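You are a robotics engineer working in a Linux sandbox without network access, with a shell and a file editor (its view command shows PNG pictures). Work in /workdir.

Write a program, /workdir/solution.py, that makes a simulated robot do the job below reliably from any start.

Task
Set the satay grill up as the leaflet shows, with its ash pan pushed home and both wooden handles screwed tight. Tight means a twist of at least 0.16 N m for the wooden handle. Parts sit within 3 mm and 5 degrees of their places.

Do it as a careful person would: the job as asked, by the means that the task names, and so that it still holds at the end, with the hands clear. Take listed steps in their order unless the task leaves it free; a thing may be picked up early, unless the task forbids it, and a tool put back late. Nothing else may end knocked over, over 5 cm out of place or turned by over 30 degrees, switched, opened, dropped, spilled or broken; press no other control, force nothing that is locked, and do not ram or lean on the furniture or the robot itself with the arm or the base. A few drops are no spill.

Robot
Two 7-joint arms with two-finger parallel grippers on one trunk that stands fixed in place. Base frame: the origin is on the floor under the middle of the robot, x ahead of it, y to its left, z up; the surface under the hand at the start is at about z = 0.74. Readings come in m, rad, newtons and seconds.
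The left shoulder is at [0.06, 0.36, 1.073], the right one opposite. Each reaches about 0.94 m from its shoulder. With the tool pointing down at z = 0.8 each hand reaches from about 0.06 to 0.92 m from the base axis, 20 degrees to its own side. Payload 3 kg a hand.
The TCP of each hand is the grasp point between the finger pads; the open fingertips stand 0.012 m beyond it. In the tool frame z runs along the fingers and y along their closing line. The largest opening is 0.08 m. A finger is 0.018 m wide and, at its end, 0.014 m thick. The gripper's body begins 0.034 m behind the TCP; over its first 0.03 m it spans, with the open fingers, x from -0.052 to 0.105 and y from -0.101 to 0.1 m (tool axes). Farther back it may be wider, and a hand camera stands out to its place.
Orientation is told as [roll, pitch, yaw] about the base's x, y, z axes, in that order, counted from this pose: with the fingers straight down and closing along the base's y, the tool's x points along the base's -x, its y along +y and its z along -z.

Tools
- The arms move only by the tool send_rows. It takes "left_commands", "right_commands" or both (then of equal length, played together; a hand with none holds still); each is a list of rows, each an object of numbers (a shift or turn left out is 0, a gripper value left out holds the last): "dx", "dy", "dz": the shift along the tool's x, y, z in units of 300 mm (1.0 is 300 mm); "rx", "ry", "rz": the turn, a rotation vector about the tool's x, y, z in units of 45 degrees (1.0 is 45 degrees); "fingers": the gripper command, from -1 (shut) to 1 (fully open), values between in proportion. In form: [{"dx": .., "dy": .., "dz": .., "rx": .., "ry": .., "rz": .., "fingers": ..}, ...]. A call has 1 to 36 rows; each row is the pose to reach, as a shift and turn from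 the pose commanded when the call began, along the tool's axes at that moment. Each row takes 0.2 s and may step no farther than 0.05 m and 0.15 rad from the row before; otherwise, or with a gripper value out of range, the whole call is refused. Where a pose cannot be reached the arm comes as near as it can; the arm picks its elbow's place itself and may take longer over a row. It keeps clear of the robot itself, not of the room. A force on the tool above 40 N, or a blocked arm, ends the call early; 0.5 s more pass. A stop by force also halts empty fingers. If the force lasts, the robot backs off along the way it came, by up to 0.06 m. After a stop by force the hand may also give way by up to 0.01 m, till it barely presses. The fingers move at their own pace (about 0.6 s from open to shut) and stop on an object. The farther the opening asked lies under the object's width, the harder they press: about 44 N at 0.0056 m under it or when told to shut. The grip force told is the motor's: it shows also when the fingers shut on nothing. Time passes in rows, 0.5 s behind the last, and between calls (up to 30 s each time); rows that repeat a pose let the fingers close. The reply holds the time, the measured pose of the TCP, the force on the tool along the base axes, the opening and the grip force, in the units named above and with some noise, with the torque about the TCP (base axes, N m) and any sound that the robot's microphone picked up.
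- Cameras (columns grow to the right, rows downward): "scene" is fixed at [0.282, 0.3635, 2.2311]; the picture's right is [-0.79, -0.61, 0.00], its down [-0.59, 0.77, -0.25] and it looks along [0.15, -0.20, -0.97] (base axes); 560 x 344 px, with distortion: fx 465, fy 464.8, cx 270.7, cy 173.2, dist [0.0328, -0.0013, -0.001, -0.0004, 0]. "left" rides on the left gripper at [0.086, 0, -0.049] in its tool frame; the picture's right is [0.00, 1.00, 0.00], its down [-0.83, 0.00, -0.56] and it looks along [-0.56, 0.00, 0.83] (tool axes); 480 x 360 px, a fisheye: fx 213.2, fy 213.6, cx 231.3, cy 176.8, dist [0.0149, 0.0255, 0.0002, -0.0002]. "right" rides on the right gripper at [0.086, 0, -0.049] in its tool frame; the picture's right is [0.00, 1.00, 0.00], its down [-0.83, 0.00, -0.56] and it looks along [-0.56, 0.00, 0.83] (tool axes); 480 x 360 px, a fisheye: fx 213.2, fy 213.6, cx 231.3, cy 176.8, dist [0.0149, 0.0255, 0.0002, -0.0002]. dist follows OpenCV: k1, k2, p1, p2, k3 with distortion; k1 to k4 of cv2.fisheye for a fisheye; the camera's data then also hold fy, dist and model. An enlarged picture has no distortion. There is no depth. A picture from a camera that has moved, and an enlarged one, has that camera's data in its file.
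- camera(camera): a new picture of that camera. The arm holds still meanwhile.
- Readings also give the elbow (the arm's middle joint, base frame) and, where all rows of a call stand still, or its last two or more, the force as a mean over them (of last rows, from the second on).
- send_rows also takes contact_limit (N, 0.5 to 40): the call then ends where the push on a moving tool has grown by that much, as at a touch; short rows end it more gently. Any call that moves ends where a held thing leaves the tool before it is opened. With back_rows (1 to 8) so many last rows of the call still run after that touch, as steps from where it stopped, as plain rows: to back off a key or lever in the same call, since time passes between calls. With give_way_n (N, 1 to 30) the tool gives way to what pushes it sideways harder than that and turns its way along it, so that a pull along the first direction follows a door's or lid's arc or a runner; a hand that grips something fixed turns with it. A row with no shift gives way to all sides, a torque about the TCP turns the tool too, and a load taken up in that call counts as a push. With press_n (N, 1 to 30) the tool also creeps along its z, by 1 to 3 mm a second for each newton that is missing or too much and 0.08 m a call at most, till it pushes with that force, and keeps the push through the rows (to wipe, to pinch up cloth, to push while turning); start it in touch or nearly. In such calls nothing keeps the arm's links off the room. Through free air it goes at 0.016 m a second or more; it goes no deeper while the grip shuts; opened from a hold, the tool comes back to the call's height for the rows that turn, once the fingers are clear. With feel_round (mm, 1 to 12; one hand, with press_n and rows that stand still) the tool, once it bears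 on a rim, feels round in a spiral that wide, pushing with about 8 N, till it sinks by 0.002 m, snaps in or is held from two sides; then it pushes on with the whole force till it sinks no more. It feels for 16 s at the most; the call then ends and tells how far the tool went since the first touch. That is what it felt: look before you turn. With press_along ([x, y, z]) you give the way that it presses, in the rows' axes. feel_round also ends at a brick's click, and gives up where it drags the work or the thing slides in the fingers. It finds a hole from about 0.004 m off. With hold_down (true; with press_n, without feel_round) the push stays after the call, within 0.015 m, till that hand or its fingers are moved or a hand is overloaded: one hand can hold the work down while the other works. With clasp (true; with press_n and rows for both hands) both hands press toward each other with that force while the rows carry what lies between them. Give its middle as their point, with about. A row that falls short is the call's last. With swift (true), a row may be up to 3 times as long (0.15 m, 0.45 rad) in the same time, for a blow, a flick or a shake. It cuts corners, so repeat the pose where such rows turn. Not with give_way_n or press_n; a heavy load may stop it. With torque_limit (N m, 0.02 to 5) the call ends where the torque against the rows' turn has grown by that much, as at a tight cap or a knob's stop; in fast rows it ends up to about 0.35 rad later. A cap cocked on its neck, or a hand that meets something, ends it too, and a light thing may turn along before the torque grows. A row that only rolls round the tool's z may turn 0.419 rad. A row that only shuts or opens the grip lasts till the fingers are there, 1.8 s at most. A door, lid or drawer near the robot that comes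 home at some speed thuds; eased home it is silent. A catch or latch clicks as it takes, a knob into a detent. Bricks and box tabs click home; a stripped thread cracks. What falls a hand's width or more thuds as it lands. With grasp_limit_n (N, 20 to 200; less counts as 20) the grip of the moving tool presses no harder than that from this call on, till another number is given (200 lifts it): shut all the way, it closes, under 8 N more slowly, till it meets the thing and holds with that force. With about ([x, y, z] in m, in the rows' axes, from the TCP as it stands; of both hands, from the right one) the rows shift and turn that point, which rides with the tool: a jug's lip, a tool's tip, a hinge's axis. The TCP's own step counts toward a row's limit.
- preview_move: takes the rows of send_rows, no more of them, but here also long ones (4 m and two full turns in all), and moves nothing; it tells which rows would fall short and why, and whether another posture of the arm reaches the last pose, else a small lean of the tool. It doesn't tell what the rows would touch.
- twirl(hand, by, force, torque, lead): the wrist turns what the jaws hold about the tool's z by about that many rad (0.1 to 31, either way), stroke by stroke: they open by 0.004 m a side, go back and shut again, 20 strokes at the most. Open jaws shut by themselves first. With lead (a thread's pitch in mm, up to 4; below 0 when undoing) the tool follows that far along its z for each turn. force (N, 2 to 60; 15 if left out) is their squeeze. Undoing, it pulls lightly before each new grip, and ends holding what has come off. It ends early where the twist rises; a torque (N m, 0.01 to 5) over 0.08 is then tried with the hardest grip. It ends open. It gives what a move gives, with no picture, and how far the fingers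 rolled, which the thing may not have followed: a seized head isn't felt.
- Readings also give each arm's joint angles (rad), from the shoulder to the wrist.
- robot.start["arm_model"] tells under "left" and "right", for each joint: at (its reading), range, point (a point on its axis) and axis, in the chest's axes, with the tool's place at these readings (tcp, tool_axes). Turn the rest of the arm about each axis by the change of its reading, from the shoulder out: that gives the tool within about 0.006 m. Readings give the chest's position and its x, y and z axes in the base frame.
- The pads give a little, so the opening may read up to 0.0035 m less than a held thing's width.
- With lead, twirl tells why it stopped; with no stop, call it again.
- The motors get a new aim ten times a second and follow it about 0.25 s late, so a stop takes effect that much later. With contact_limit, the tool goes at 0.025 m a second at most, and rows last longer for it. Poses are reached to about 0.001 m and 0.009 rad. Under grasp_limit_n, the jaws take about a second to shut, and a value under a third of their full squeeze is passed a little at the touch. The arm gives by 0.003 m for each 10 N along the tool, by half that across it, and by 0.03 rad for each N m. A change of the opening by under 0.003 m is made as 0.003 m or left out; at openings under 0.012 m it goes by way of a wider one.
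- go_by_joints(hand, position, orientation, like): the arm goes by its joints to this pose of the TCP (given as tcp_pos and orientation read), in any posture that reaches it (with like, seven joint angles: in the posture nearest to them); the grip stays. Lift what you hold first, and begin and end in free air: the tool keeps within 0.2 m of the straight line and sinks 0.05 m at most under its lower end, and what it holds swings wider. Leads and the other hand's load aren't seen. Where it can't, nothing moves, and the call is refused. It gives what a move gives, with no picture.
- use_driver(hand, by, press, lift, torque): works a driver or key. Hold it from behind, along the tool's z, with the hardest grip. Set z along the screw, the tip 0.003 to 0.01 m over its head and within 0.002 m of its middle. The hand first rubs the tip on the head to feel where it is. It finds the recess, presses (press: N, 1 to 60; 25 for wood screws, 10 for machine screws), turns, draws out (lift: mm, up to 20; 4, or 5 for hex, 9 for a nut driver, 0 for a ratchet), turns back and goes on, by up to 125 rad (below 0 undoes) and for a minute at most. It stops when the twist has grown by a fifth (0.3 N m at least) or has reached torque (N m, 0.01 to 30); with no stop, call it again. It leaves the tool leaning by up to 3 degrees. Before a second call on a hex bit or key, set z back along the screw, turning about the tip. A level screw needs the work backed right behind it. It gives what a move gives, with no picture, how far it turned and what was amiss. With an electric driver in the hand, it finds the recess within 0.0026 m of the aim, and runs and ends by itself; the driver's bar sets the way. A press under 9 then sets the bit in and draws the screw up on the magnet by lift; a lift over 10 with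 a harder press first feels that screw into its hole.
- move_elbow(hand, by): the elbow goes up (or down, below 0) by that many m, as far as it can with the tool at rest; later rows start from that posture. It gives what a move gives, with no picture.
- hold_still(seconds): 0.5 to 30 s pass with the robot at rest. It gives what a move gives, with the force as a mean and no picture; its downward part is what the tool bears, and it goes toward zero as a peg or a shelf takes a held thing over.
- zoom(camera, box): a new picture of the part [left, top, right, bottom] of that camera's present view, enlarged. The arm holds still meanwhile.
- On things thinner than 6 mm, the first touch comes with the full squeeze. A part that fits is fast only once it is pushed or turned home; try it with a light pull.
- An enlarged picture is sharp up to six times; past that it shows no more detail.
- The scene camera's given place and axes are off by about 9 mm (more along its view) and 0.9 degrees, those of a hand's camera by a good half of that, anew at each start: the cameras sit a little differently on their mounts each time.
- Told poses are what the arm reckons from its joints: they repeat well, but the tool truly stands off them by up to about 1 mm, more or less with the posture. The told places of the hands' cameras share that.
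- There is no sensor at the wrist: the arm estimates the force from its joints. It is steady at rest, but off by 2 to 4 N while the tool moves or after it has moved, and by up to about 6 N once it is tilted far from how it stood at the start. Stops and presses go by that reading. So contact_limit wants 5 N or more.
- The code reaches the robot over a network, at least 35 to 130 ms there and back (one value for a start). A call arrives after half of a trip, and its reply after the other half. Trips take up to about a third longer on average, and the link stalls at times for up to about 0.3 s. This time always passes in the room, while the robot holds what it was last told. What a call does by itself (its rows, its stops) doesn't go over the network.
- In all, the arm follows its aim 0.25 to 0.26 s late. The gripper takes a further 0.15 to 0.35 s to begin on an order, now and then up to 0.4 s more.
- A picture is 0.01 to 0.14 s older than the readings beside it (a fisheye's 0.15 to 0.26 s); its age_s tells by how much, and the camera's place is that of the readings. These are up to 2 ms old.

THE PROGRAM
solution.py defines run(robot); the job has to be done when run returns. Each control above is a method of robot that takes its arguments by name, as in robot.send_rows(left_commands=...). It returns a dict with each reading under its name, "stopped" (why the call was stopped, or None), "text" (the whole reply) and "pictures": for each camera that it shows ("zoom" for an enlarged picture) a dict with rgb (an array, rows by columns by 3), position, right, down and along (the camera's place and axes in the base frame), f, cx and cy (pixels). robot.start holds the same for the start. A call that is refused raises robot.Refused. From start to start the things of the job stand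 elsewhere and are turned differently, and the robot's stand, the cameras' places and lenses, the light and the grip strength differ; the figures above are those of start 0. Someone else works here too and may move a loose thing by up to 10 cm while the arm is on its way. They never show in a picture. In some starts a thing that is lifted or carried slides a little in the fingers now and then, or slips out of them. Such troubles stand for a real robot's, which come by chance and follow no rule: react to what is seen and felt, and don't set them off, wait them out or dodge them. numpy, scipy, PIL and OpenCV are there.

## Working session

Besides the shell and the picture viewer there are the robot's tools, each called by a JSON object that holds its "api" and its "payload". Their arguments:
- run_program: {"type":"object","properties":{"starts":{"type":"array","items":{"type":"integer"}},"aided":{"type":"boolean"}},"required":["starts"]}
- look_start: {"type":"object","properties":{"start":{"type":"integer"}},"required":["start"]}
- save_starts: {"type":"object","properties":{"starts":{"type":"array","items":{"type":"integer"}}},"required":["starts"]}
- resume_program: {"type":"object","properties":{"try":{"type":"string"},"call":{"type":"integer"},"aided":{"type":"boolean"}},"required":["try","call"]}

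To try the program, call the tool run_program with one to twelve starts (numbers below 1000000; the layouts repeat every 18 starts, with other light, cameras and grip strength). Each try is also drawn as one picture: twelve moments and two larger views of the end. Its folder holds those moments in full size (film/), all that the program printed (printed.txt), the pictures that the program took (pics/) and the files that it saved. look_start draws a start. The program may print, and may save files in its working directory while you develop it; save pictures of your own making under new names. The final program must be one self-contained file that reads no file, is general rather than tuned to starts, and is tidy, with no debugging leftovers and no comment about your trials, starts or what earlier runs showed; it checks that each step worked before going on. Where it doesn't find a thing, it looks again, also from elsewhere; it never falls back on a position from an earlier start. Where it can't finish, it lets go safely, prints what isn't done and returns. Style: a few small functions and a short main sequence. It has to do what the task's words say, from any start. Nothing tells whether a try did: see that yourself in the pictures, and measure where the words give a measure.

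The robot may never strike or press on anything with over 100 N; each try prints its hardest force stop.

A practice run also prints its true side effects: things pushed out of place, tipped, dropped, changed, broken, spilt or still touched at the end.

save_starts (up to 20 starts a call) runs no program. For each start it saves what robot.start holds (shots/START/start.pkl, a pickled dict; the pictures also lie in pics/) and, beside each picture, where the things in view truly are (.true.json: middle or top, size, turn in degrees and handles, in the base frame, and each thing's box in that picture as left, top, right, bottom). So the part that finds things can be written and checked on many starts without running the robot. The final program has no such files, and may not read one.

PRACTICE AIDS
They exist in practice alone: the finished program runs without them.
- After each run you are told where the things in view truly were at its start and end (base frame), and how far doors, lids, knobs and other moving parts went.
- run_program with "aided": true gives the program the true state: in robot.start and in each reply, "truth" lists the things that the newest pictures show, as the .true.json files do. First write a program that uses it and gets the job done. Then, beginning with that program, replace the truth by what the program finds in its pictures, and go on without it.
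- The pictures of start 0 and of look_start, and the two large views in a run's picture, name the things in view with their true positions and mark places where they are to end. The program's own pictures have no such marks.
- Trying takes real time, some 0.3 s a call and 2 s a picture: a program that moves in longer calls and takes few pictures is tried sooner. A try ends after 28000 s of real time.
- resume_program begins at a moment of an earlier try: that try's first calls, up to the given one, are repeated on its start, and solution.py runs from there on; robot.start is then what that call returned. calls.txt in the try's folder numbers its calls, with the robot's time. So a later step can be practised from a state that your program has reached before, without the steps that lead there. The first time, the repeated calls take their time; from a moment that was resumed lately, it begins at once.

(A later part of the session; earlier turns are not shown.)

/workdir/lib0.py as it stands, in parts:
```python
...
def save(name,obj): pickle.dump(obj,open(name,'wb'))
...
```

{"api": "run_program", "payload": {"starts": [1022,1023,1024,1025,1026,1027,1028,1029,1030,1031]}}

```text
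start 1022: the program ran to its end; ended at 1651 s after 536 calls; force stops 0; side effects: grill log1 on the floor; picture: runs/050_start1022/film.png
truly, at the start (base frame, m): satay grill middle [0.678, 0.028, 0.798], turned -92.0 degrees; ash pan middle [0.482, -0.016, 0.752], turned -104.0 degrees; fire grate middle [0.596, 0.32, 0.757], turned 0.0 degrees; charcoal log middle [0.418, 0.185, 0.757], turned -89.0 degrees; skewer bar middle [0.579, -0.27, 0.749], turned 4.0 degrees; charcoal log middle [0.413, 0.359, 0.757], turned 82.0 degrees; skewer bar middle [0.596, -0.341, 0.749], turned 3.0 degrees; wind shield middle [0.679, 0.454, 0.788], turned -4.0 degrees; basting pot middle [0.498, -0.205, 0.764], turned 0.0 degrees; basting pot lid middle [0.536, -0.406, 0.755], turned -103.0 degrees; wooden handle middle [0.438, -0.432, 0.756], turned 147.0 degrees; wooden handle middle [0.675, -0.481, 0.756], turned -128.0 degrees; slotted block middle [0.679, 0.454, 0.753], turned -94.0 degrees
truly, at the end (base frame, m): satay grill middle [0.676, 0.029, 0.798], turned -92.0 degrees; ash pan middle [0.686, 0.028, 0.786], turned -92.0 degrees; fire grate middle [0.706, 0.028, 0.818], turned -92.0 degrees; charcoal log middle [0.418, 0.185, 0.757], turned -89.0 degrees; skewer bar middle [0.579, -0.27, 0.749], turned 4.0 degrees; charcoal log middle [0.173, 0.834, 0.017], turned -105.0 degrees; skewer bar middle [0.596, -0.341, 0.749], turned 3.0 degrees; wind shield middle [0.679, 0.454, 0.788], turned -4.0 degrees; basting pot middle [0.498, -0.205, 0.764], turned 0.0 degrees; basting pot lid middle [0.536, -0.406, 0.755], turned -103.0 degrees; wooden handle middle [0.697, -0.169, 0.847], turned -3.0 degrees; wooden handle middle [0.714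, 0.224, 0.847], turned 89.0 degrees; slotted block middle [0.679, 0.454, 0.753], turned -94.0 degrees
the right hand did not get where it was sent (stopped in row 18 (right hand): the held thing left the tool; the commanded pose is now the measured one)
the right hand did not get where it was sent (stopped in row 6 (right hand): the held thing left the tool; the commanded pose is now the measured one)
the left hand did not get where it was sent (stopped in row 4 (left hand): the held thing left the tool; the commanded pose is now the measured one)
a charcoal log was not found
a charcoal log was not found
no way was found to fit the charcoal log
a charcoal log was not found
a charcoal log was not found
the charcoal log is no longer where it was
a charcoal log was not found
a charcoal log was not found
not done: charcoal log, skewer bar, wind shield, basting pot, pot lid

start 1023: the program ran to its end; ended at 1060 s after 451 calls; force stops 0; side effects: none; picture: runs/050_start1023/film.png
truly, at the start (base frame, m): satay grill middle [0.714, 0.1, 0.798], turned -88.0 degrees; ash pan middle [0.521, 0.095, 0.752], turned -86.0 degrees; fire grate middle [0.598, 0.409, 0.757], turned 1.0 degrees; charcoal log middle [0.481, 0.277, 0.757], turned -85.0 degrees; skewer bar middle [0.595, -0.189, 0.749], turned 3.0 degrees; charcoal log middle [0.559, 0.281, 0.757], turned -103.0 degrees; skewer bar middle [0.739, -0.372, 0.749], turned -106.0 degrees; wind shield middle [0.714, 0.548, 0.788], turned -13.0 degrees; basting pot middle [0.465, -0.121, 0.764], turned 8.0 degrees; basting pot lid middle [0.564, -0.385, 0.755], turned -179.0 degrees; wooden handle middle [0.602, -0.288, 0.756], turned 147.0 degrees; wooden handle middle [0.441, -0.336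, 0.756], turned -136.0 degrees
truly, at the end (base frame, m): satay grill middle [0.712, 0.1, 0.798], turned -88.0 degrees; ash pan middle [0.722, 0.099, 0.786], turned -88.0 degrees; fire grate middle [0.741, 0.101, 0.818], turned -88.0 degrees; charcoal log middle [0.739, 0.171, 0.822], turned -88.0 degrees; skewer bar middle [0.711, 0.099, 0.85], turned 92.0 degrees; charcoal log middle [0.744, 0.029, 0.822], turned -88.0 degrees; skewer bar middle [0.772, 0.102, 0.85], turned -88.0 degrees; wind shield middle [0.796, 0.103, 0.856], turned -88.0 degrees; basting pot middle [0.659, -0.04, 0.822], turned -9.0 degrees; basting pot lid middle [0.659, -0.039, 0.854], turned -91.0 degrees; wooden handle middle [0.735, 0.297, 0.847], turned -129.0 degrees; wooden handle middle [0.748, -0.096, 0.847], turned 114.0 degrees; slotted block middle [0.714, 0.548, 0.753], turned -103.0 degrees
the right hand did not get where it was sent (stopped in row 6 (right hand): the held thing left the tool; the commanded pose is now the measured one)
the wooden handle is no longer where it was

start 1024: the program ran to its end; ended at 827 s after 353 calls; force stops 0; side effects: none; picture: runs/050_start1024/film.png
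truly, at the start (base frame, m): satay grill middle [0.636, 0.05, 0.798], turned -90.0 degrees; ash pan middle [0.471, 0.027, 0.752], turned -84.0 degrees; fire grate middle [0.566, 0.367, 0.757], turned 2.0 degrees; charcoal log middle [0.43, 0.233, 0.757], turned -102.0 degrees; skewer bar middle [0.586, -0.235, 0.749], turned 0.0 degrees; charcoal log middle [0.52, 0.242, 0.757], turned -84.0 degrees; skewer bar middle [0.585, -0.275, 0.749], turned 0.0 degrees; wind shield middle [0.65, 0.494, 0.788], turned 11.0 degrees; basting pot middle [0.632, -0.418, 0.764], turned 104.0 degrees; basting pot lid middle [0.503, -0.35, 0.755], turned -127.0 degrees; wooden handle middle [0.584, -0.341, 0.756], turned -88.0 degrees; wooden handle middle [0.771, -0.054, 0.756], turned 8.0 degrees
truly, at the end (base frame, m): satay grill middle [0.741, 0.246, 0.798], turned -90.0 degrees; ash pan middle [0.751, 0.245, 0.786], turned -90.0 degrees; fire grate middle [0.77, 0.244, 0.818], turned -90.0 degrees; charcoal log middle [0.771, 0.317, 0.822], turned -90.0 degrees; skewer bar middle [0.74, 0.246, 0.85], turned -90.0 degrees; charcoal log middle [0.771, 0.175, 0.822], turned -90.0 degrees; skewer bar middle [0.801, 0.245, 0.85], turned -90.0 degrees; wind shield middle [0.825, 0.244, 0.856], turned -90.0 degrees; basting pot middle [0.681, 0.108, 0.822], turned 114.0 degrees; basting pot lid middle [0.682, 0.108, 0.854], turned 138.0 degrees; wooden handle middle [0.769, 0.049, 0.847], turned -179.0 degrees; wooden handle middle [0.771, 0.443, 0.847], turned 179.0 degrees; slotted block middle [0.65, 0.494, 0.753], turned -79.0 degrees

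start 1025: the program ran to its end; ended at 883 s after 392 calls; force stops 0; side effects: none; picture: runs/050_start1025/film.png
truly, at the start (base frame, m): satay grill middle [0.586, 0.2, 0.798], turned -90.0 degrees; ash pan middle [0.419, 0.165, 0.752], turned -89.0 degrees; fire grate middle [0.509, 0.521, 0.757], turned 2.0 degrees; charcoal log middle [0.408, 0.369, 0.757], turned 87.0 degrees; skewer bar middle [0.558, -0.074, 0.749], turned -5.0 degrees; charcoal log middle [0.471, 0.401, 0.757], turned -88.0 degrees; skewer bar middle [0.363, -0.271, 0.749], turned 88.0 degrees; wind shield middle [0.48, 0.641, 0.788], turned -9.0 degrees; basting pot middle [0.711, -0.161, 0.764], turned 126.0 degrees; basting pot lid middle [0.575, -0.315, 0.755], turned -94.0 degrees; wooden handle middle [0.519, -0.16, 0.756], turned -42.0 degrees; wooden handle middle [0.715, 0.172, 0.756], turned 25.0 degrees; satay tray middle [0.87, -0.25, 0.751], turned -93.0 degrees
truly, at the end (base frame, m): satay grill middle [0.514, 0.169, 0.798], turned -90.0 degrees; ash pan middle [0.524, 0.169, 0.786], turned -90.0 degrees; fire grate middle [0.544, 0.17, 0.818], turned -90.0 degrees; charcoal log middle [0.544, 0.241, 0.822], turned 90.0 degrees; skewer bar middle [0.574, 0.17, 0.85], turned -90.0 degrees; charcoal log middle [0.543, 0.099, 0.822], turned -90.0 degrees; skewer bar middle [0.513, 0.169, 0.85], turned 90.0 degrees; wind shield middle [0.599, 0.167, 0.856], turned -90.0 degrees; basting pot middle [0.456, 0.031, 0.822], turned -29.0 degrees; basting pot lid middle [0.456, 0.032, 0.854], turned -10.0 degrees; wooden handle middle [0.544, 0.366, 0.847], turned -120.0 degrees; wooden handle middle [0.543, -0.028, 0.847], turned 33.0 degrees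; slotted block middle [0.48, 0.641, 0.753], turned -99.0 degrees

start 1026: the program ran to its end; ended at 854 s after 391 calls; force stops 0; side effects: none; picture: runs/050_start1026/film.png
truly, at the start (base frame, m): satay grill middle [0.686, 0.1, 0.798], turned -90.0 degrees; ash pan middle [0.508, 0.099, 0.752], turned -84.0 degrees; fire grate middle [0.668, 0.404, 0.757], turned 1.0 degrees; charcoal log middle [0.488, 0.344, 0.757], turned -89.0 degrees; skewer bar middle [0.828, 0.066, 0.749], turned 89.0 degrees; charcoal log middle [0.559, 0.283, 0.757], turned -106.0 degrees; skewer bar middle [0.676, -0.196, 0.749], turned -173.0 degrees; wind shield middle [0.618, 0.548, 0.788], turned -23.0 degrees; basting pot middle [0.504, -0.063, 0.764], turned -172.0 degrees; basting pot lid middle [0.482, -0.29, 0.755], turned 123.0 degrees; wooden handle middle [0.649, -0.412, 0.756], turned -153.0 degrees; wooden handle middle [0.665, -0.328, 0.756], turned -154.0 degrees
truly, at the end (base frame, m): satay grill middle [0.607, 0.16, 0.798], turned -100.0 degrees; ash pan middle [0.617, 0.158, 0.786], turned -100.0 degrees; fire grate middle [0.637, 0.155, 0.818], turned -100.0 degrees; charcoal log middle [0.65, 0.225, 0.822], turned -100.0 degrees; skewer bar middle [0.665, 0.15, 0.85], turned 80.0 degrees; charcoal log middle [0.624, 0.085, 0.822], turned 80.0 degrees; skewer bar middle [0.606, 0.161, 0.85], turned 80.0 degrees; wind shield middle [0.69, 0.144, 0.856], turned -100.0 degrees; basting pot middle [0.525, 0.035, 0.822], turned 158.0 degrees; basting pot lid middle [0.525, 0.035, 0.854], turned 33.0 degrees; wooden handle middle [0.671, 0.349, 0.847], turned 175.0 degrees; wooden handle middle [0.601, -0.039, 0.847],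 turned 179.0 degrees; slotted block middle [0.618, 0.548, 0.753], turned -113.0 degrees

start 1027: the program ran to its end; ended at 840 s after 382 calls; force stops 0; side effects: none; picture: runs/050_start1027/film.png
truly, at the start (base frame, m): satay grill middle [0.673, 0.057, 0.798], turned -91.0 degrees; ash pan middle [0.49, 0.062, 0.752], turned -91.0 degrees; fire grate middle [0.687, 0.353, 0.757], turned 2.0 degrees; charcoal log middle [0.44, 0.264, 0.757], turned -54.0 degrees; skewer bar middle [0.603, -0.211, 0.749], turned 174.0 degrees; charcoal log middle [0.525, 0.232, 0.757], turned -95.0 degrees; skewer bar middle [0.634, -0.295, 0.749], turned 10.0 degrees; wind shield middle [0.563, 0.495, 0.788], turned -35.0 degrees; basting pot middle [0.598, -0.409, 0.764], turned -162.0 degrees; basting pot lid middle [0.48, -0.393, 0.755], turned 54.0 degrees; wooden handle middle [0.52, -0.132, 0.756], turned -51.0 degrees; wooden handle middle [0.757, -0.426, 0.756], turned -169.0 degrees
truly, at the end (base frame, m): satay grill middle [0.673, 0.057, 0.798], turned -91.0 degrees; ash pan middle [0.683, 0.057, 0.786], turned -91.0 degrees; fire grate middle [0.702, 0.057, 0.818], turned -91.0 degrees; charcoal log middle [0.704, 0.128, 0.822], turned -91.0 degrees; skewer bar middle [0.732, 0.055, 0.85], turned -91.0 degrees; charcoal log middle [0.701, -0.015, 0.822], turned -91.0 degrees; skewer bar middle [0.672, 0.058, 0.85], turned 89.0 degrees; wind shield middle [0.757, 0.054, 0.856], turned -91.0 degrees; basting pot middle [0.612, -0.079, 0.822], turned 43.0 degrees; basting pot lid middle [0.611, -0.079, 0.854], turned 93.0 degrees; wooden handle middle [0.706, 0.253, 0.847], turned 14.0 degrees; wooden handle middle [0.698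, -0.141, 0.847], turned -61.0 degrees; slotted block middle [0.563, 0.495, 0.753], turned -125.0 degrees

start 1028: the program ran to its end; ended at 1107 s after 503 calls; force stops 0; side effects: none; picture: runs/050_start1028/film.png
truly, at the start (base frame, m): satay grill middle [0.793, 0.162, 0.798], turned -97.0 degrees; ash pan middle [0.547, 0.136, 0.752], turned 97.0 degrees; fire grate middle [0.668, 0.46, 0.757], turned 0.0 degrees; charcoal log middle [0.542, 0.318, 0.757], turned -108.0 degrees; skewer bar middle [0.743, -0.106, 0.749], turned -4.0 degrees; charcoal log middle [0.618, 0.339, 0.757], turned -91.0 degrees; skewer bar middle [0.734, -0.178, 0.749], turned -1.0 degrees; wind shield middle [0.702, 0.575, 0.788], turned 12.0 degrees; basting pot middle [0.557, -0.014, 0.764], turned 179.0 degrees; basting pot lid middle [0.646, -0.231, 0.755], turned -1.0 degrees; wooden handle middle [0.519, -0.216, 0.756], turned 30.0 degrees; wooden handle middle [0.7, -0.34, 0.756], turned -104.0 degrees
truly, at the end (base frame, m): satay grill middle [0.697, 0.12, 0.798], turned -80.0 degrees; ash pan middle [0.706, 0.121, 0.786], turned -80.0 degrees; fire grate middle [0.725, 0.125, 0.818], turned -80.0 degrees; charcoal log middle [0.713, 0.195, 0.822], turned 100.0 degrees; skewer bar middle [0.696, 0.12, 0.85], turned -80.0 degrees; charcoal log middle [0.739, 0.055, 0.822], turned -80.0 degrees; skewer bar middle [0.755, 0.13, 0.85], turned 100.0 degrees; wind shield middle [0.78, 0.135, 0.856], turned -80.0 degrees; basting pot middle [0.664, -0.026, 0.822], turned -146.0 degrees; basting pot lid middle [0.664, -0.025, 0.854], turned 4.0 degrees; wooden handle middle [0.691, 0.319, 0.847], turned 40.0 degrees; wooden handle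 middle [0.76, -0.069, 0.847], turned 13.0 degrees; slotted block middle [0.702, 0.575, 0.753], turned -78.0 degrees
the left hand did not get where it was sent (stopped in row 12 (left hand): the held thing left the tool; the commanded pose is now the measured one)

start 1029: the program ran to its end; ended at 982 s after 413 calls; force stops 0; side effects: none; picture: runs/050_start1029/film.png
truly, at the start (base frame, m): satay grill middle [0.702, 0.014, 0.798], turned -89.0 degrees; ash pan middle [0.463, 0.04, 0.752], turned -95.0 degrees; fire grate middle [0.592, 0.361, 0.757], turned -4.0 degrees; charcoal log middle [0.412, 0.304, 0.757], turned -98.0 degrees; skewer bar middle [0.662, -0.44, 0.749], turned 57.0 degrees; charcoal log middle [0.529, 0.226, 0.757], turned -98.0 degrees; skewer bar middle [0.57, -0.234, 0.749], turned 0.0 degrees; wind shield middle [0.685, 0.502, 0.788], turned -33.0 degrees; basting pot middle [0.452, -0.138, 0.764], turned -132.0 degrees; basting pot lid middle [0.501, -0.459, 0.755], turned 103.0 degrees; wooden handle middle [0.77, -0.266, 0.756], turned 110.0 degrees; wooden handle middle [0.442, -0.376, 0.756], turned -3.0 degrees; grill leaflet middle [0.931, 0.14, 0.873], turned -96.0 degrees
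truly, at the end (base frame, m): satay grill middle [0.666, 0.039, 0.798], turned -101.0 degrees; ash pan middle [0.676, 0.037, 0.786], turned -101.0 degrees; fire grate middle [0.694, 0.034, 0.818], turned 79.0 degrees; charcoal log middle [0.682, -0.036, 0.822], turned 79.0 degrees; skewer bar middle [0.725, 0.029, 0.85], turned 79.0 degrees; charcoal log middle [0.709, 0.103, 0.822], turned -101.0 degrees; skewer bar middle [0.665, 0.039, 0.85], turned -101.0 degrees; wind shield middle [0.749, 0.022, 0.856], turned -101.0 degrees; basting pot middle [0.582, -0.084, 0.822], turned 77.0 degrees; basting pot lid middle [0.582, -0.084, 0.854], turned -75.0 degrees; wooden handle middle [0.733, 0.227, 0.847], turned -6.0 degrees; wooden handle middle [0.657, -0.16, 0.847], turned -68.0 degrees; slotted block middle [0.685, 0.502, 0.753], turned -123.0 degrees
the left hand did not get where it was sent (stopped in row 4 (left hand): the held thing left the tool; the commanded pose is now the measured one)

start 1030: the program ran to its end; ended at 851 s after 384 calls; force stops 0; side effects: none; picture: runs/050_start1030/film.png
truly, at the start (base frame, m): satay grill middle [0.747, 0.127, 0.798], turned -88.0 degrees; ash pan middle [0.511, 0.152, 0.752], turned -90.0 degrees; fire grate middle [0.691, 0.462, 0.757], turned 5.0 degrees; charcoal log middle [0.499, 0.391, 0.757], turned -74.0 degrees; skewer bar middle [0.657, -0.122, 0.749], turned -2.0 degrees; charcoal log middle [0.594, 0.318, 0.757], turned -79.0 degrees; skewer bar middle [0.653, -0.203, 0.749], turned -9.0 degrees; wind shield middle [0.682, 0.604, 0.788], turned -17.0 degrees; basting pot middle [0.534, -0.039, 0.764], turned -150.0 degrees; basting pot lid middle [0.613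, -0.285, 0.755], turned -111.0 degrees; wooden handle middle [0.505, -0.355, 0.756], turned -22.0 degrees; wooden handle middle [0.739, -0.294, 0.756], turned 176.0 degrees
truly, at the end (base frame, m): satay grill middle [0.694, 0.155, 0.798], turned -90.0 degrees; ash pan middle [0.704, 0.156, 0.786], turned -90.0 degrees; fire grate middle [0.723, 0.155, 0.818], turned -90.0 degrees; charcoal log middle [0.724, 0.227, 0.822], turned -90.0 degrees; skewer bar middle [0.693, 0.156, 0.85], turned 90.0 degrees; charcoal log middle [0.722, 0.084, 0.822], turned -90.0 degrees; skewer bar middle [0.754, 0.155, 0.85], turned -90.0 degrees; wind shield middle [0.779, 0.154, 0.856], turned -90.0 degrees; basting pot middle [0.635, 0.018, 0.822], turned -140.0 degrees; basting pot lid middle [0.635, 0.019, 0.854], turned -27.0 degrees; wooden handle middle [0.724, 0.352, 0.847], turned 57.0 degrees; wooden handle middle [0.722, -0.042, 0.847], turned 150.0 degrees; slotted block middle [0.682, 0.603, 0.753], turned -107.0 degrees

start 1031: the program ran to its end; ended at 1096 s after 495 calls; force stops 0; side effects: none; picture: runs/050_start1031/film.png
truly, at the start (base frame, m): satay grill middle [0.79, 0.044, 0.798], turned -97.0 degrees; ash pan middle [0.573, 0.066, 0.752], turned 86.0 degrees; fire grate middle [0.696, 0.364, 0.757], turned 1.0 degrees; charcoal log middle [0.537, 0.248, 0.757], turned -80.0 degrees; skewer bar middle [0.711, -0.21, 0.749], turned 0.0 degrees; charcoal log middle [0.621, 0.243, 0.757], turned -80.0 degrees; skewer bar middle [0.652, -0.26, 0.749], turned 1.0 degrees; wind shield middle [0.749, 0.48, 0.788], turned 7.0 degrees; basting pot middle [0.576, -0.152, 0.764], turned 179.0 degrees; basting pot lid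 middle [0.713, -0.458, 0.755], turned 13.0 degrees; wooden handle middle [0.579, -0.375, 0.756], turned -65.0 degrees; wooden handle middle [0.681, -0.32, 0.756], turned 13.0 degrees
truly, at the end (base frame, m): satay grill middle [0.71, 0.095, 0.798], turned -90.0 degrees; ash pan middle [0.719, 0.095, 0.786], turned -90.0 degrees; fire grate middle [0.739, 0.095, 0.818], turned -90.0 degrees; charcoal log middle [0.74, 0.166, 0.822], turned -90.0 degrees; skewer bar middle [0.769, 0.095, 0.85], turned 90.0 degrees; charcoal log middle [0.739, 0.025, 0.822], turned -90.0 degrees; skewer bar middle [0.709, 0.096, 0.85], turned -90.0 degrees; wind shield middle [0.794, 0.094, 0.856], turned -90.0 degrees; basting pot middle [0.65, -0.042, 0.822], turned -22.0 degrees; basting pot lid middle [0.65, -0.042, 0.854], turned -95.0 degrees; wooden handle middle [0.74, 0.292, 0.847], turned 35.0 degrees; wooden handle middle [0.738, -0.102, 0.847], turned -28.0 degrees; slotted block middle [0.749, 0.479, 0.753], turned -83.0 degrees
the ash pan does not lie well in the fingers
```

```bash
cd /workdir && cat tools/ends.py && python tools/ends.py <<'E'
1023 712 100 -88 722 99 741 101 739 171 711 99 744 29 772 102 796 103 659 -40 659 -39 735 297 748 -96
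1024 741 246 -90 751 245 770 244 771 317 740 246 771 175 801 245 825 244 681 108 682 108 769 49 771 443
1025 514 169 -90 524 169 544 170 544 241 574 170 543 99 513 169 599 167 456 31 456 32 544 366 543 -28
1026 607 160 -100 617 158 637 155 650 225 665 150 624 85 606 161 690 144 525 35 525 35 671 349 601 -39
1027 673 57 -91 683 57 702 57 704 128 732 55 701 -15 672 58 757 54 612 -79 611 -79 706 253 698 -141
1028 697 120 -80 706 121 725 125 713 195 696 120 739 55 755 130 780 135 664 -26 664 -25 691 319 760 -69
1029 666 39 -101 676 37 694 34 682 -36 725 29 709 103 665 39 749 22 582 -84 582 -84 733 227 657 -160
1030 694 155 -90 704 156 723 155 724 227 693 156 722 84 754 155 779 154 635 18 635 19 724 352 722 -42
1031 710 95 -90 719 95 739 95 740 166 769 95 739 25 709 96 794 94 650 -42 650 -42 740 292 738 -102
E
cat runs/050_start1022/printed.txt; ls runs/050_start1022 runs/050_start1022/film
```

```text
"""Offsets of the parts in the grill's frame. Input lines (mm): start grill_x y yaw | pan | grate | log | bar | log | bar | shield | pot | lid | handle | handle"""
import sys, numpy as np
NAMES='pan grate log bar log bar shield pot lid handle handle'.split()
SEATS=dict(pan=[(0,-19.4)],grate=[(0,0)],log=[(71,0),(-71,0)],bar=[(0,30),(0,-30)],shield=[(0,55)],pot=[(138,-88)],lid=[(138,-88)],handle=[(197,0),(-197,0)])
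for line in sys.stdin:
    if not line.strip(): continue
    v=[float(x) for x in line.split()]; g=np.array(v[1:3]); P=np.array(v[4:]).reshape(-1,2)
    d=P[-1]-P[-2]; yaw=np.radians(v[3]); d*=np.sign(d@[np.cos(yaw),np.sin(yaw)]); X=d/np.linalg.norm(d); Y=np.array([-X[1],X[0]])
    o=((P[-1]+P[-2])+(g+29.5*Y))/3; out=[]; worst=0
    for n,p in zip(NAMES,P):
        q=np.array([(p-o)@X,(p-o)@Y]); e=min((q-s for s in SEATS[n]),key=np.linalg.norm); worst=max(worst,np.linalg.norm(e))
        if np.linalg.norm(e)>1.4: out.append('%s(%.1f %.1f)'%(n,*e))
    print(int(v[0]),'worst %.1f'%worst,*out)
1023 worst 1.5 lid(-1.1 0.9)
1024 worst 2.0 grate(2.0 -0.2) shield(1.7 -0.2)
1025 worst 1.9 shield(1.8 0.5)
1026 worst 1.4
1027 worst 1.3
1028 worst 1.5 lid(-1.1 1.0)
1029 worst 1.5 bar(-1.4 0.3)
1030 worst 1.7 lid(-1.6 0.5)
1031 worst 1.1
the right hand did not get where it was sent (stopped in row 18 (right hand): the held thing left the tool; the commanded pose is now the measured one)
the right hand did not get where it was sent (stopped in row 6 (right hand): the held thing left the tool; the commanded pose is now the measured one)
the left hand did not get where it was sent (stopped in row 4 (left hand): the held thing left the tool; the commanded pose is now the measured one)
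a charcoal log was not found
a charcoal log was not found
no way was found to fit the charcoal log
a charcoal log was not found
a charcoal log was not found
the charcoal log is no longer where it was
a charcoal log was not found
a charcoal log was not found
not done: charcoal log, skewer bar, wind shield, basting pot, pot lid
runs/050_start1022:
calls.txt
film
film.png
pics
printed.txt
solution.py

runs/050_start1022/film:
00_0s.png
01_31s.png
02_105s.png
03_133s.png
04_199s.png
05_283s.png
06_420s.png
07_654s.png
08_926s.png
09_1149s.png
10_1518s.png
11_1651s.png
```

View /workdir/runs/050_start1022/film.png

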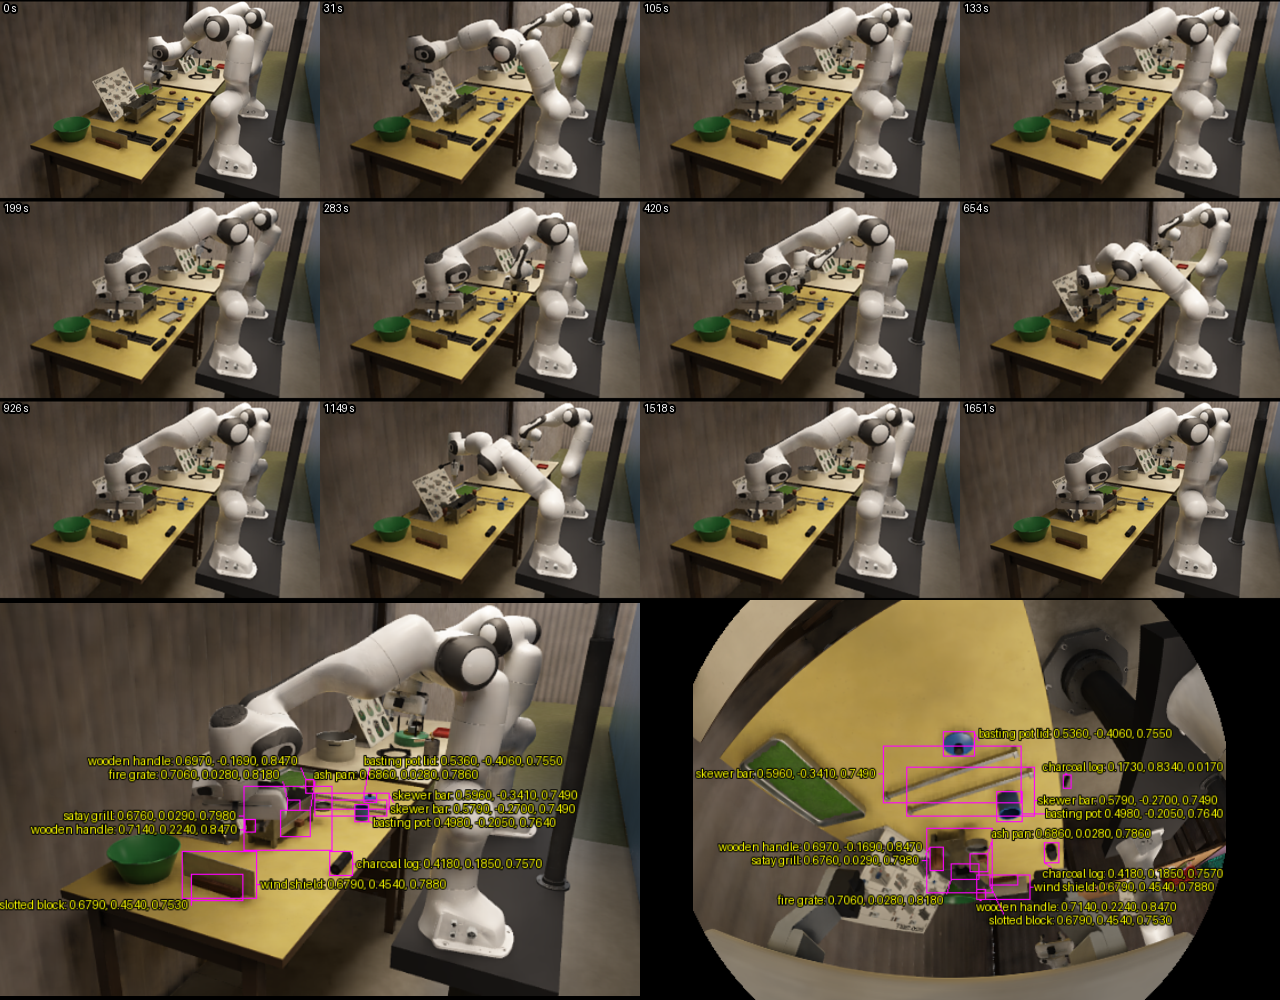

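```bash
cd /workdir && python - <<'E'
from PIL import Image, ImageDraw
import glob
ims=[]
for s in range(1023,1032):
    im=Image.open(f'runs/050_start{s}/film.png').convert('RGB'); w,h=im.size
    f=sorted(glob.glob(f'runs/050_start{s}/film/*.png'))[-1]
    a=Image.open(f).convert('RGB'); a.thumbnail((560,380)); ImageDraw.Draw(a).text((4,4),str(s),fill='yellow'); ims.append(a)
W=max(i.size[0] for i in ims); H=max(i.size[1] for i in ims)
M=Image.new('RGB',(3*W,3*H))
for k,i in enumerate(ims): M.paste(i,((k%3)*W,(k//3)*H))
M.save('/tmp/ends050.png'); print(M.size)
E
awk '$2>690 && $2<790' runs/050_start1022/calls.txt | tr '\n' ';' | cut -c1-2500; echo; ls runs/050_start1022/pics | wc -l; ls runs/050_start1022/pics | grep png | tr '\n' ' ' | cut -c1-3000; cmp solution.py dev/final_050.py && cmp solution.py runs/050_start1022/solution.py && echo identical
```

```text
(1680, 1050)
205 698.0 s twirl;206 700.0 s send_rows;207 700.1 s camera;208 700.2 s zoom;209 705.3 s send_rows;210 706.6 s send_rows;211 708.3 s send_rows;212 714.0 s send_rows;213 714.2 s camera;214 716.4 s send_rows;215 716.5 s camera;216 719.0 s send_rows;217 720.3 s send_rows;218 722.1 s send_rows;219 722.2 s camera;220 725.2 s send_rows;221 725.3 s camera;222 725.4 s zoom;223 727.3 s send_rows;224 728.4 s send_rows;225 734.8 s send_rows;226 734.9 s camera;227 735.1 s zoom;228 737.5 s send_rows;229 739.3 s send_rows;230 739.4 s camera;231 739.6 s zoom;232 746.5 s send_rows;233 748.4 s send_rows;234 750.0 s send_rows;235 754.2 s send_rows;236 754.3 s camera;237 756.5 s send_rows;238 757.5 s send_rows;239 758.6 s send_rows;240 758.7 s camera;241 761.3 s send_rows;242 762.6 s send_rows;243 764.4 s send_rows;244 764.5 s camera;245 770.2 s send_rows;246 770.4 s camera;247 770.5 s zoom;248 772.5 s send_rows;249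 776.7 s send_rows;250 776.8 s camera;251 777.0 s zoom;252 779.9 s send_rows;253 781.7 s send_rows;254 781.9 s camera;255 782.0 s zoom;256 784.4 s send_rows;

368
000_left.png 000_right.png 000_scene.png 005_left.png 008_left.png 012_left.png 015_left.png 017_left.png 020_left.png 023_right.png 025_right.png 030_right.png 033_right.png 035_right.png 038_right.png 042_right.png 046_right.png 051_right.png 064_left.png 066_left.png 071_left.png 074_left.png 076_left.png 079_left.png 081_right.png 083_right.png 088_right.png 090_right.png 093_right.png 095_right.png 099_right.png 101_right.png 105_right.png 109_right.png 120_right.png 124_right.png 138_left.png 140_left.png 145_left.png 147_left.png 149_left.png 152_left.png 154_right.png 156_right.png 160_right.png 162_right.png 164_right.png 166_right.png 170_right.png 173_right.png 177_right.png 182_right.png 183_zoom.png 191_right.png 192_zoom.png 195_right.png 198_right.png 202_right.png 206_right.png 217_left.png 221_left.png 225_left.png 227_left.png 228_zoom.png 242_left.png 243_zoom.png 248_right.png 250_right.png 254_right.png 256_right.png 257_zoom.png 262_right.png 263_zoom.png 266_right.png 267_zoom.png 272_left.png 276_left.png 280_left.png 282_left.png 283_zoom.png 287_left.png 288_zoom.png 291_left.png 292_zoom.png 296_left.png 300_left.png 304_left.png 314_left.png 316_left.png 319_left.png 321_left.png 323_left.png 325_left.png 328_right.png 332_right.png 335_right.png 338_right.png 340_right.png 344_right.png 351_left.png 353_left.png 357_left.png 359_left.png 361_left.png 363_left.png 365_right.png 367_right.png 372_right.png 374_right.png 376_right.png 378_right.png 385_left.png 387_left.png 391_left.png 393_left.png 395_left.png 397_left.png 399_right.png 401_right.png 405_right.png 407_right.png 410_right.png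 412_right.png 418_left.png 420_left.png 425_left.png 427_left.png 429_left.png 431_left.png 433_right.png 435_right.png 439_right.png 441_right.png 443_right.png 445_right.png 452_left.png 454_left.png 458_left.png 460_left.png 462_left.png 464_left.png 466_right.png 468_right.png 472_right.png 474_right.png 477_right.png 479_right.png 485_left.png 487_left.png 491_left.png 493_left.png 495_left.png 498_left.png 500_right.png 502_right.png 505_right.png 507_right.png 509_right.png 511_right.png 514_left.png 523_left.png 525_left.png 529_left.png 531_left.png 533_left.png 535_left.png 537_right.png 539_right.png 543_right.png 545_right.png 547_right.png 550_right.png 556_left.png 558_left.png 562_left.png 564_left.png 566_left.png 568_left.png 570_right.png 572_right.png 576_right.png 578_right.png 580_right.png 582_right.png 
identical
```

View /tmp/ends050.png

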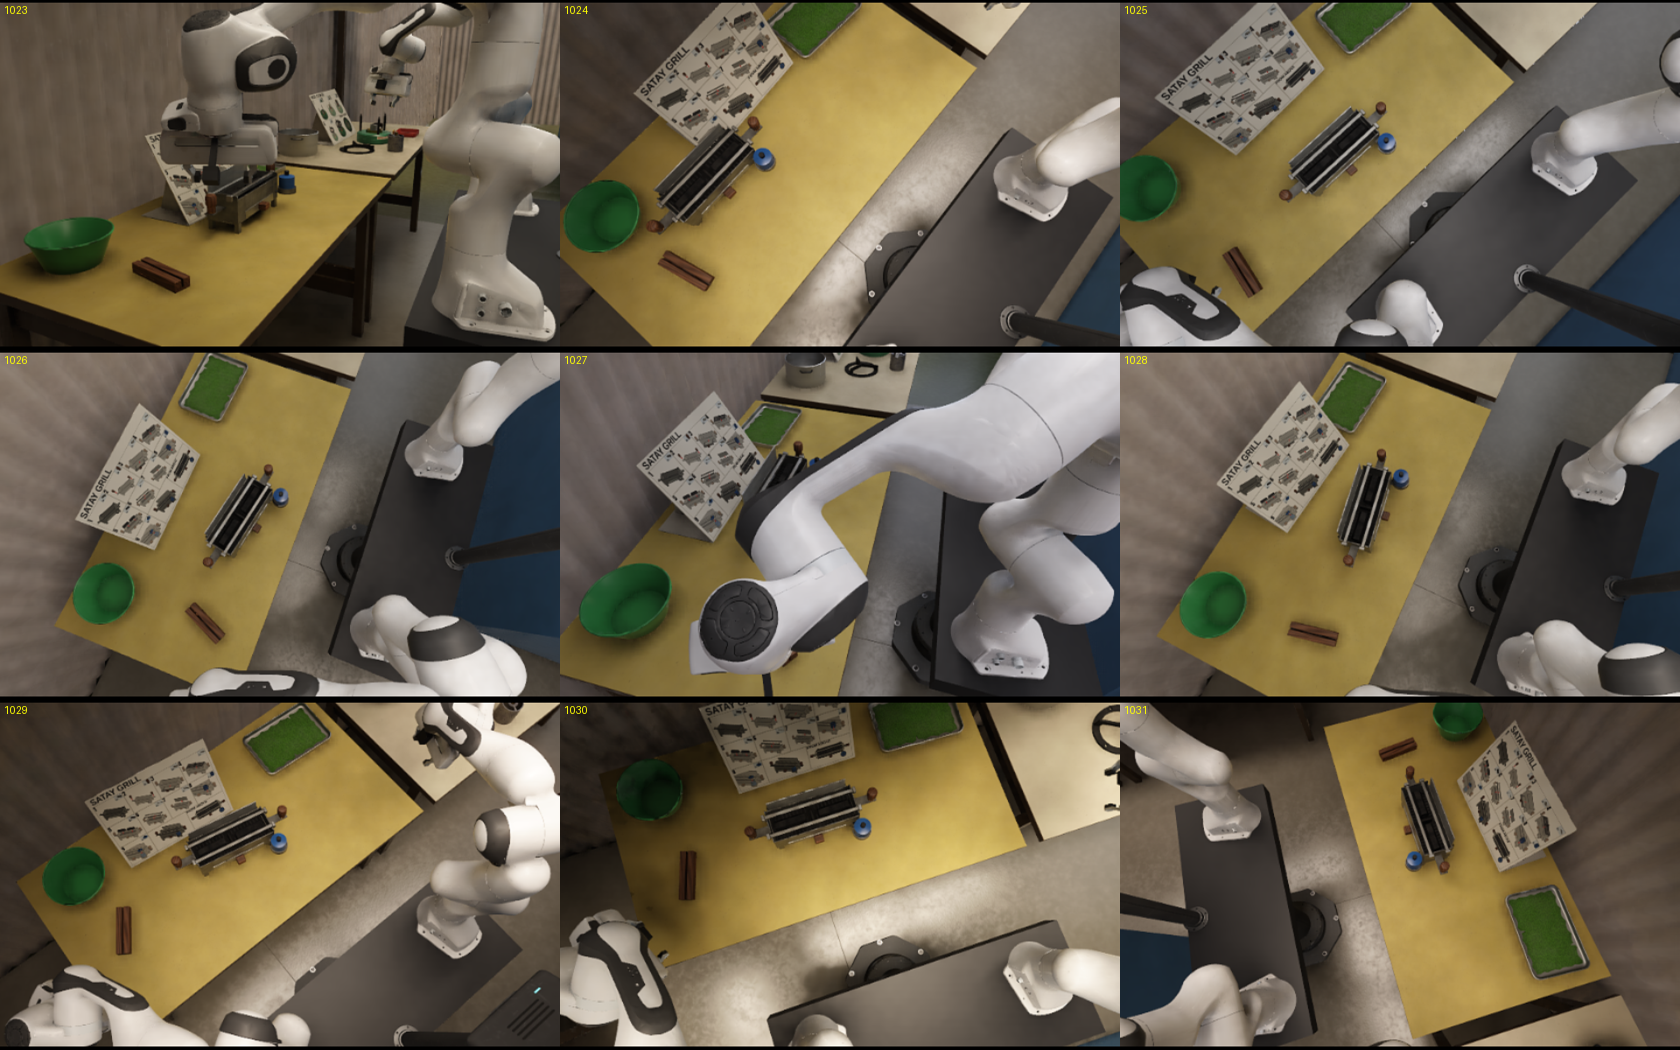

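```bash
cd /workdir && python - <<'E'
from PIL import Image, ImageDraw
names=['046_right','051_right','105_right','109_right','124_right','300_left','304_left','314_left']
M=Image.new('RGB',(4*480,2*360))
for k,n in enumerate(names):
    a=Image.open(f'runs/050_start1022/pics/{n}.png').convert('RGB').resize((480,360)); ImageDraw.Draw(a).text((4,4),n,fill='yellow'); M.paste(a,((k%4)*480,(k//4)*360))
M.save('/tmp/drop1022.png')
E
sed -n 256,282p runs/050_start1022/calls.txt | tr '\n' ';'
```

```text
256 784.4 s send_rows;257 792.3 s send_rows;258 795.4 s send_rows;259 795.5 s camera;260 797.6 s send_rows;261 798.6 s send_rows;262 799.7 s send_rows;263 799.8 s camera;264 802.3 s send_rows;265 804.0 s send_rows;266 805.9 s send_rows;267 806.0 s camera;268 807.6 s send_rows;269 808.7 s send_rows;270 809.5 s send_rows;271 811.1 s send_rows;272 812.1 s send_rows;273 818.6 s send_rows;274 820.3 s send_rows;275 824.8 s send_rows;276 824.9 s camera;277 828.4 s send_rows;278 828.6 s camera;279 836.5 s send_rows;280 838.5 s send_rows;281 838.6 s camera;282 843.3 s send_rows;
```

View /tmp/drop1022.png

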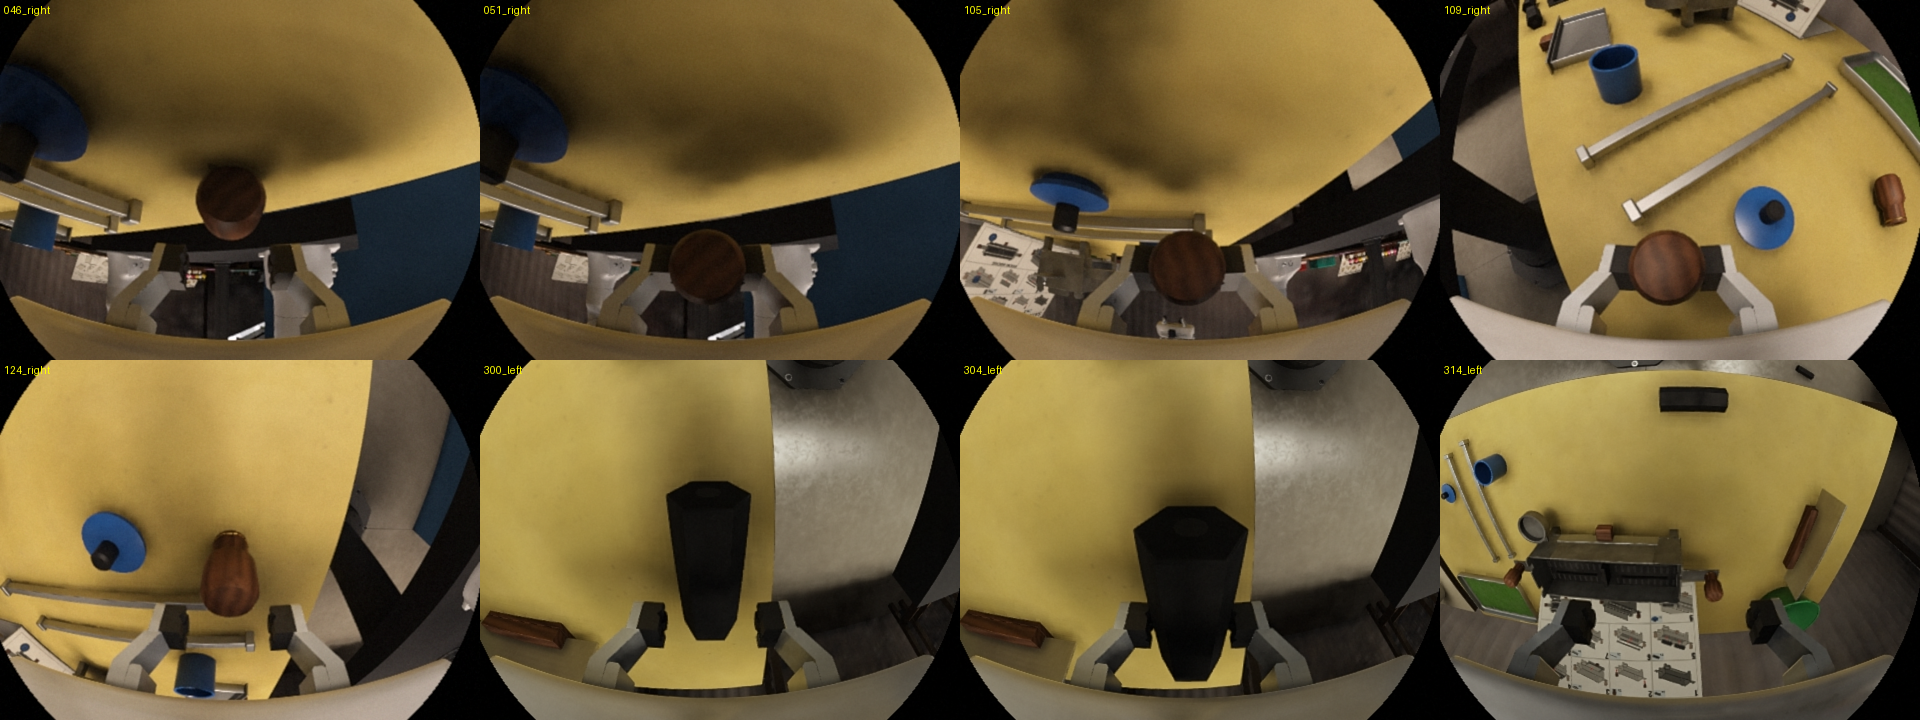

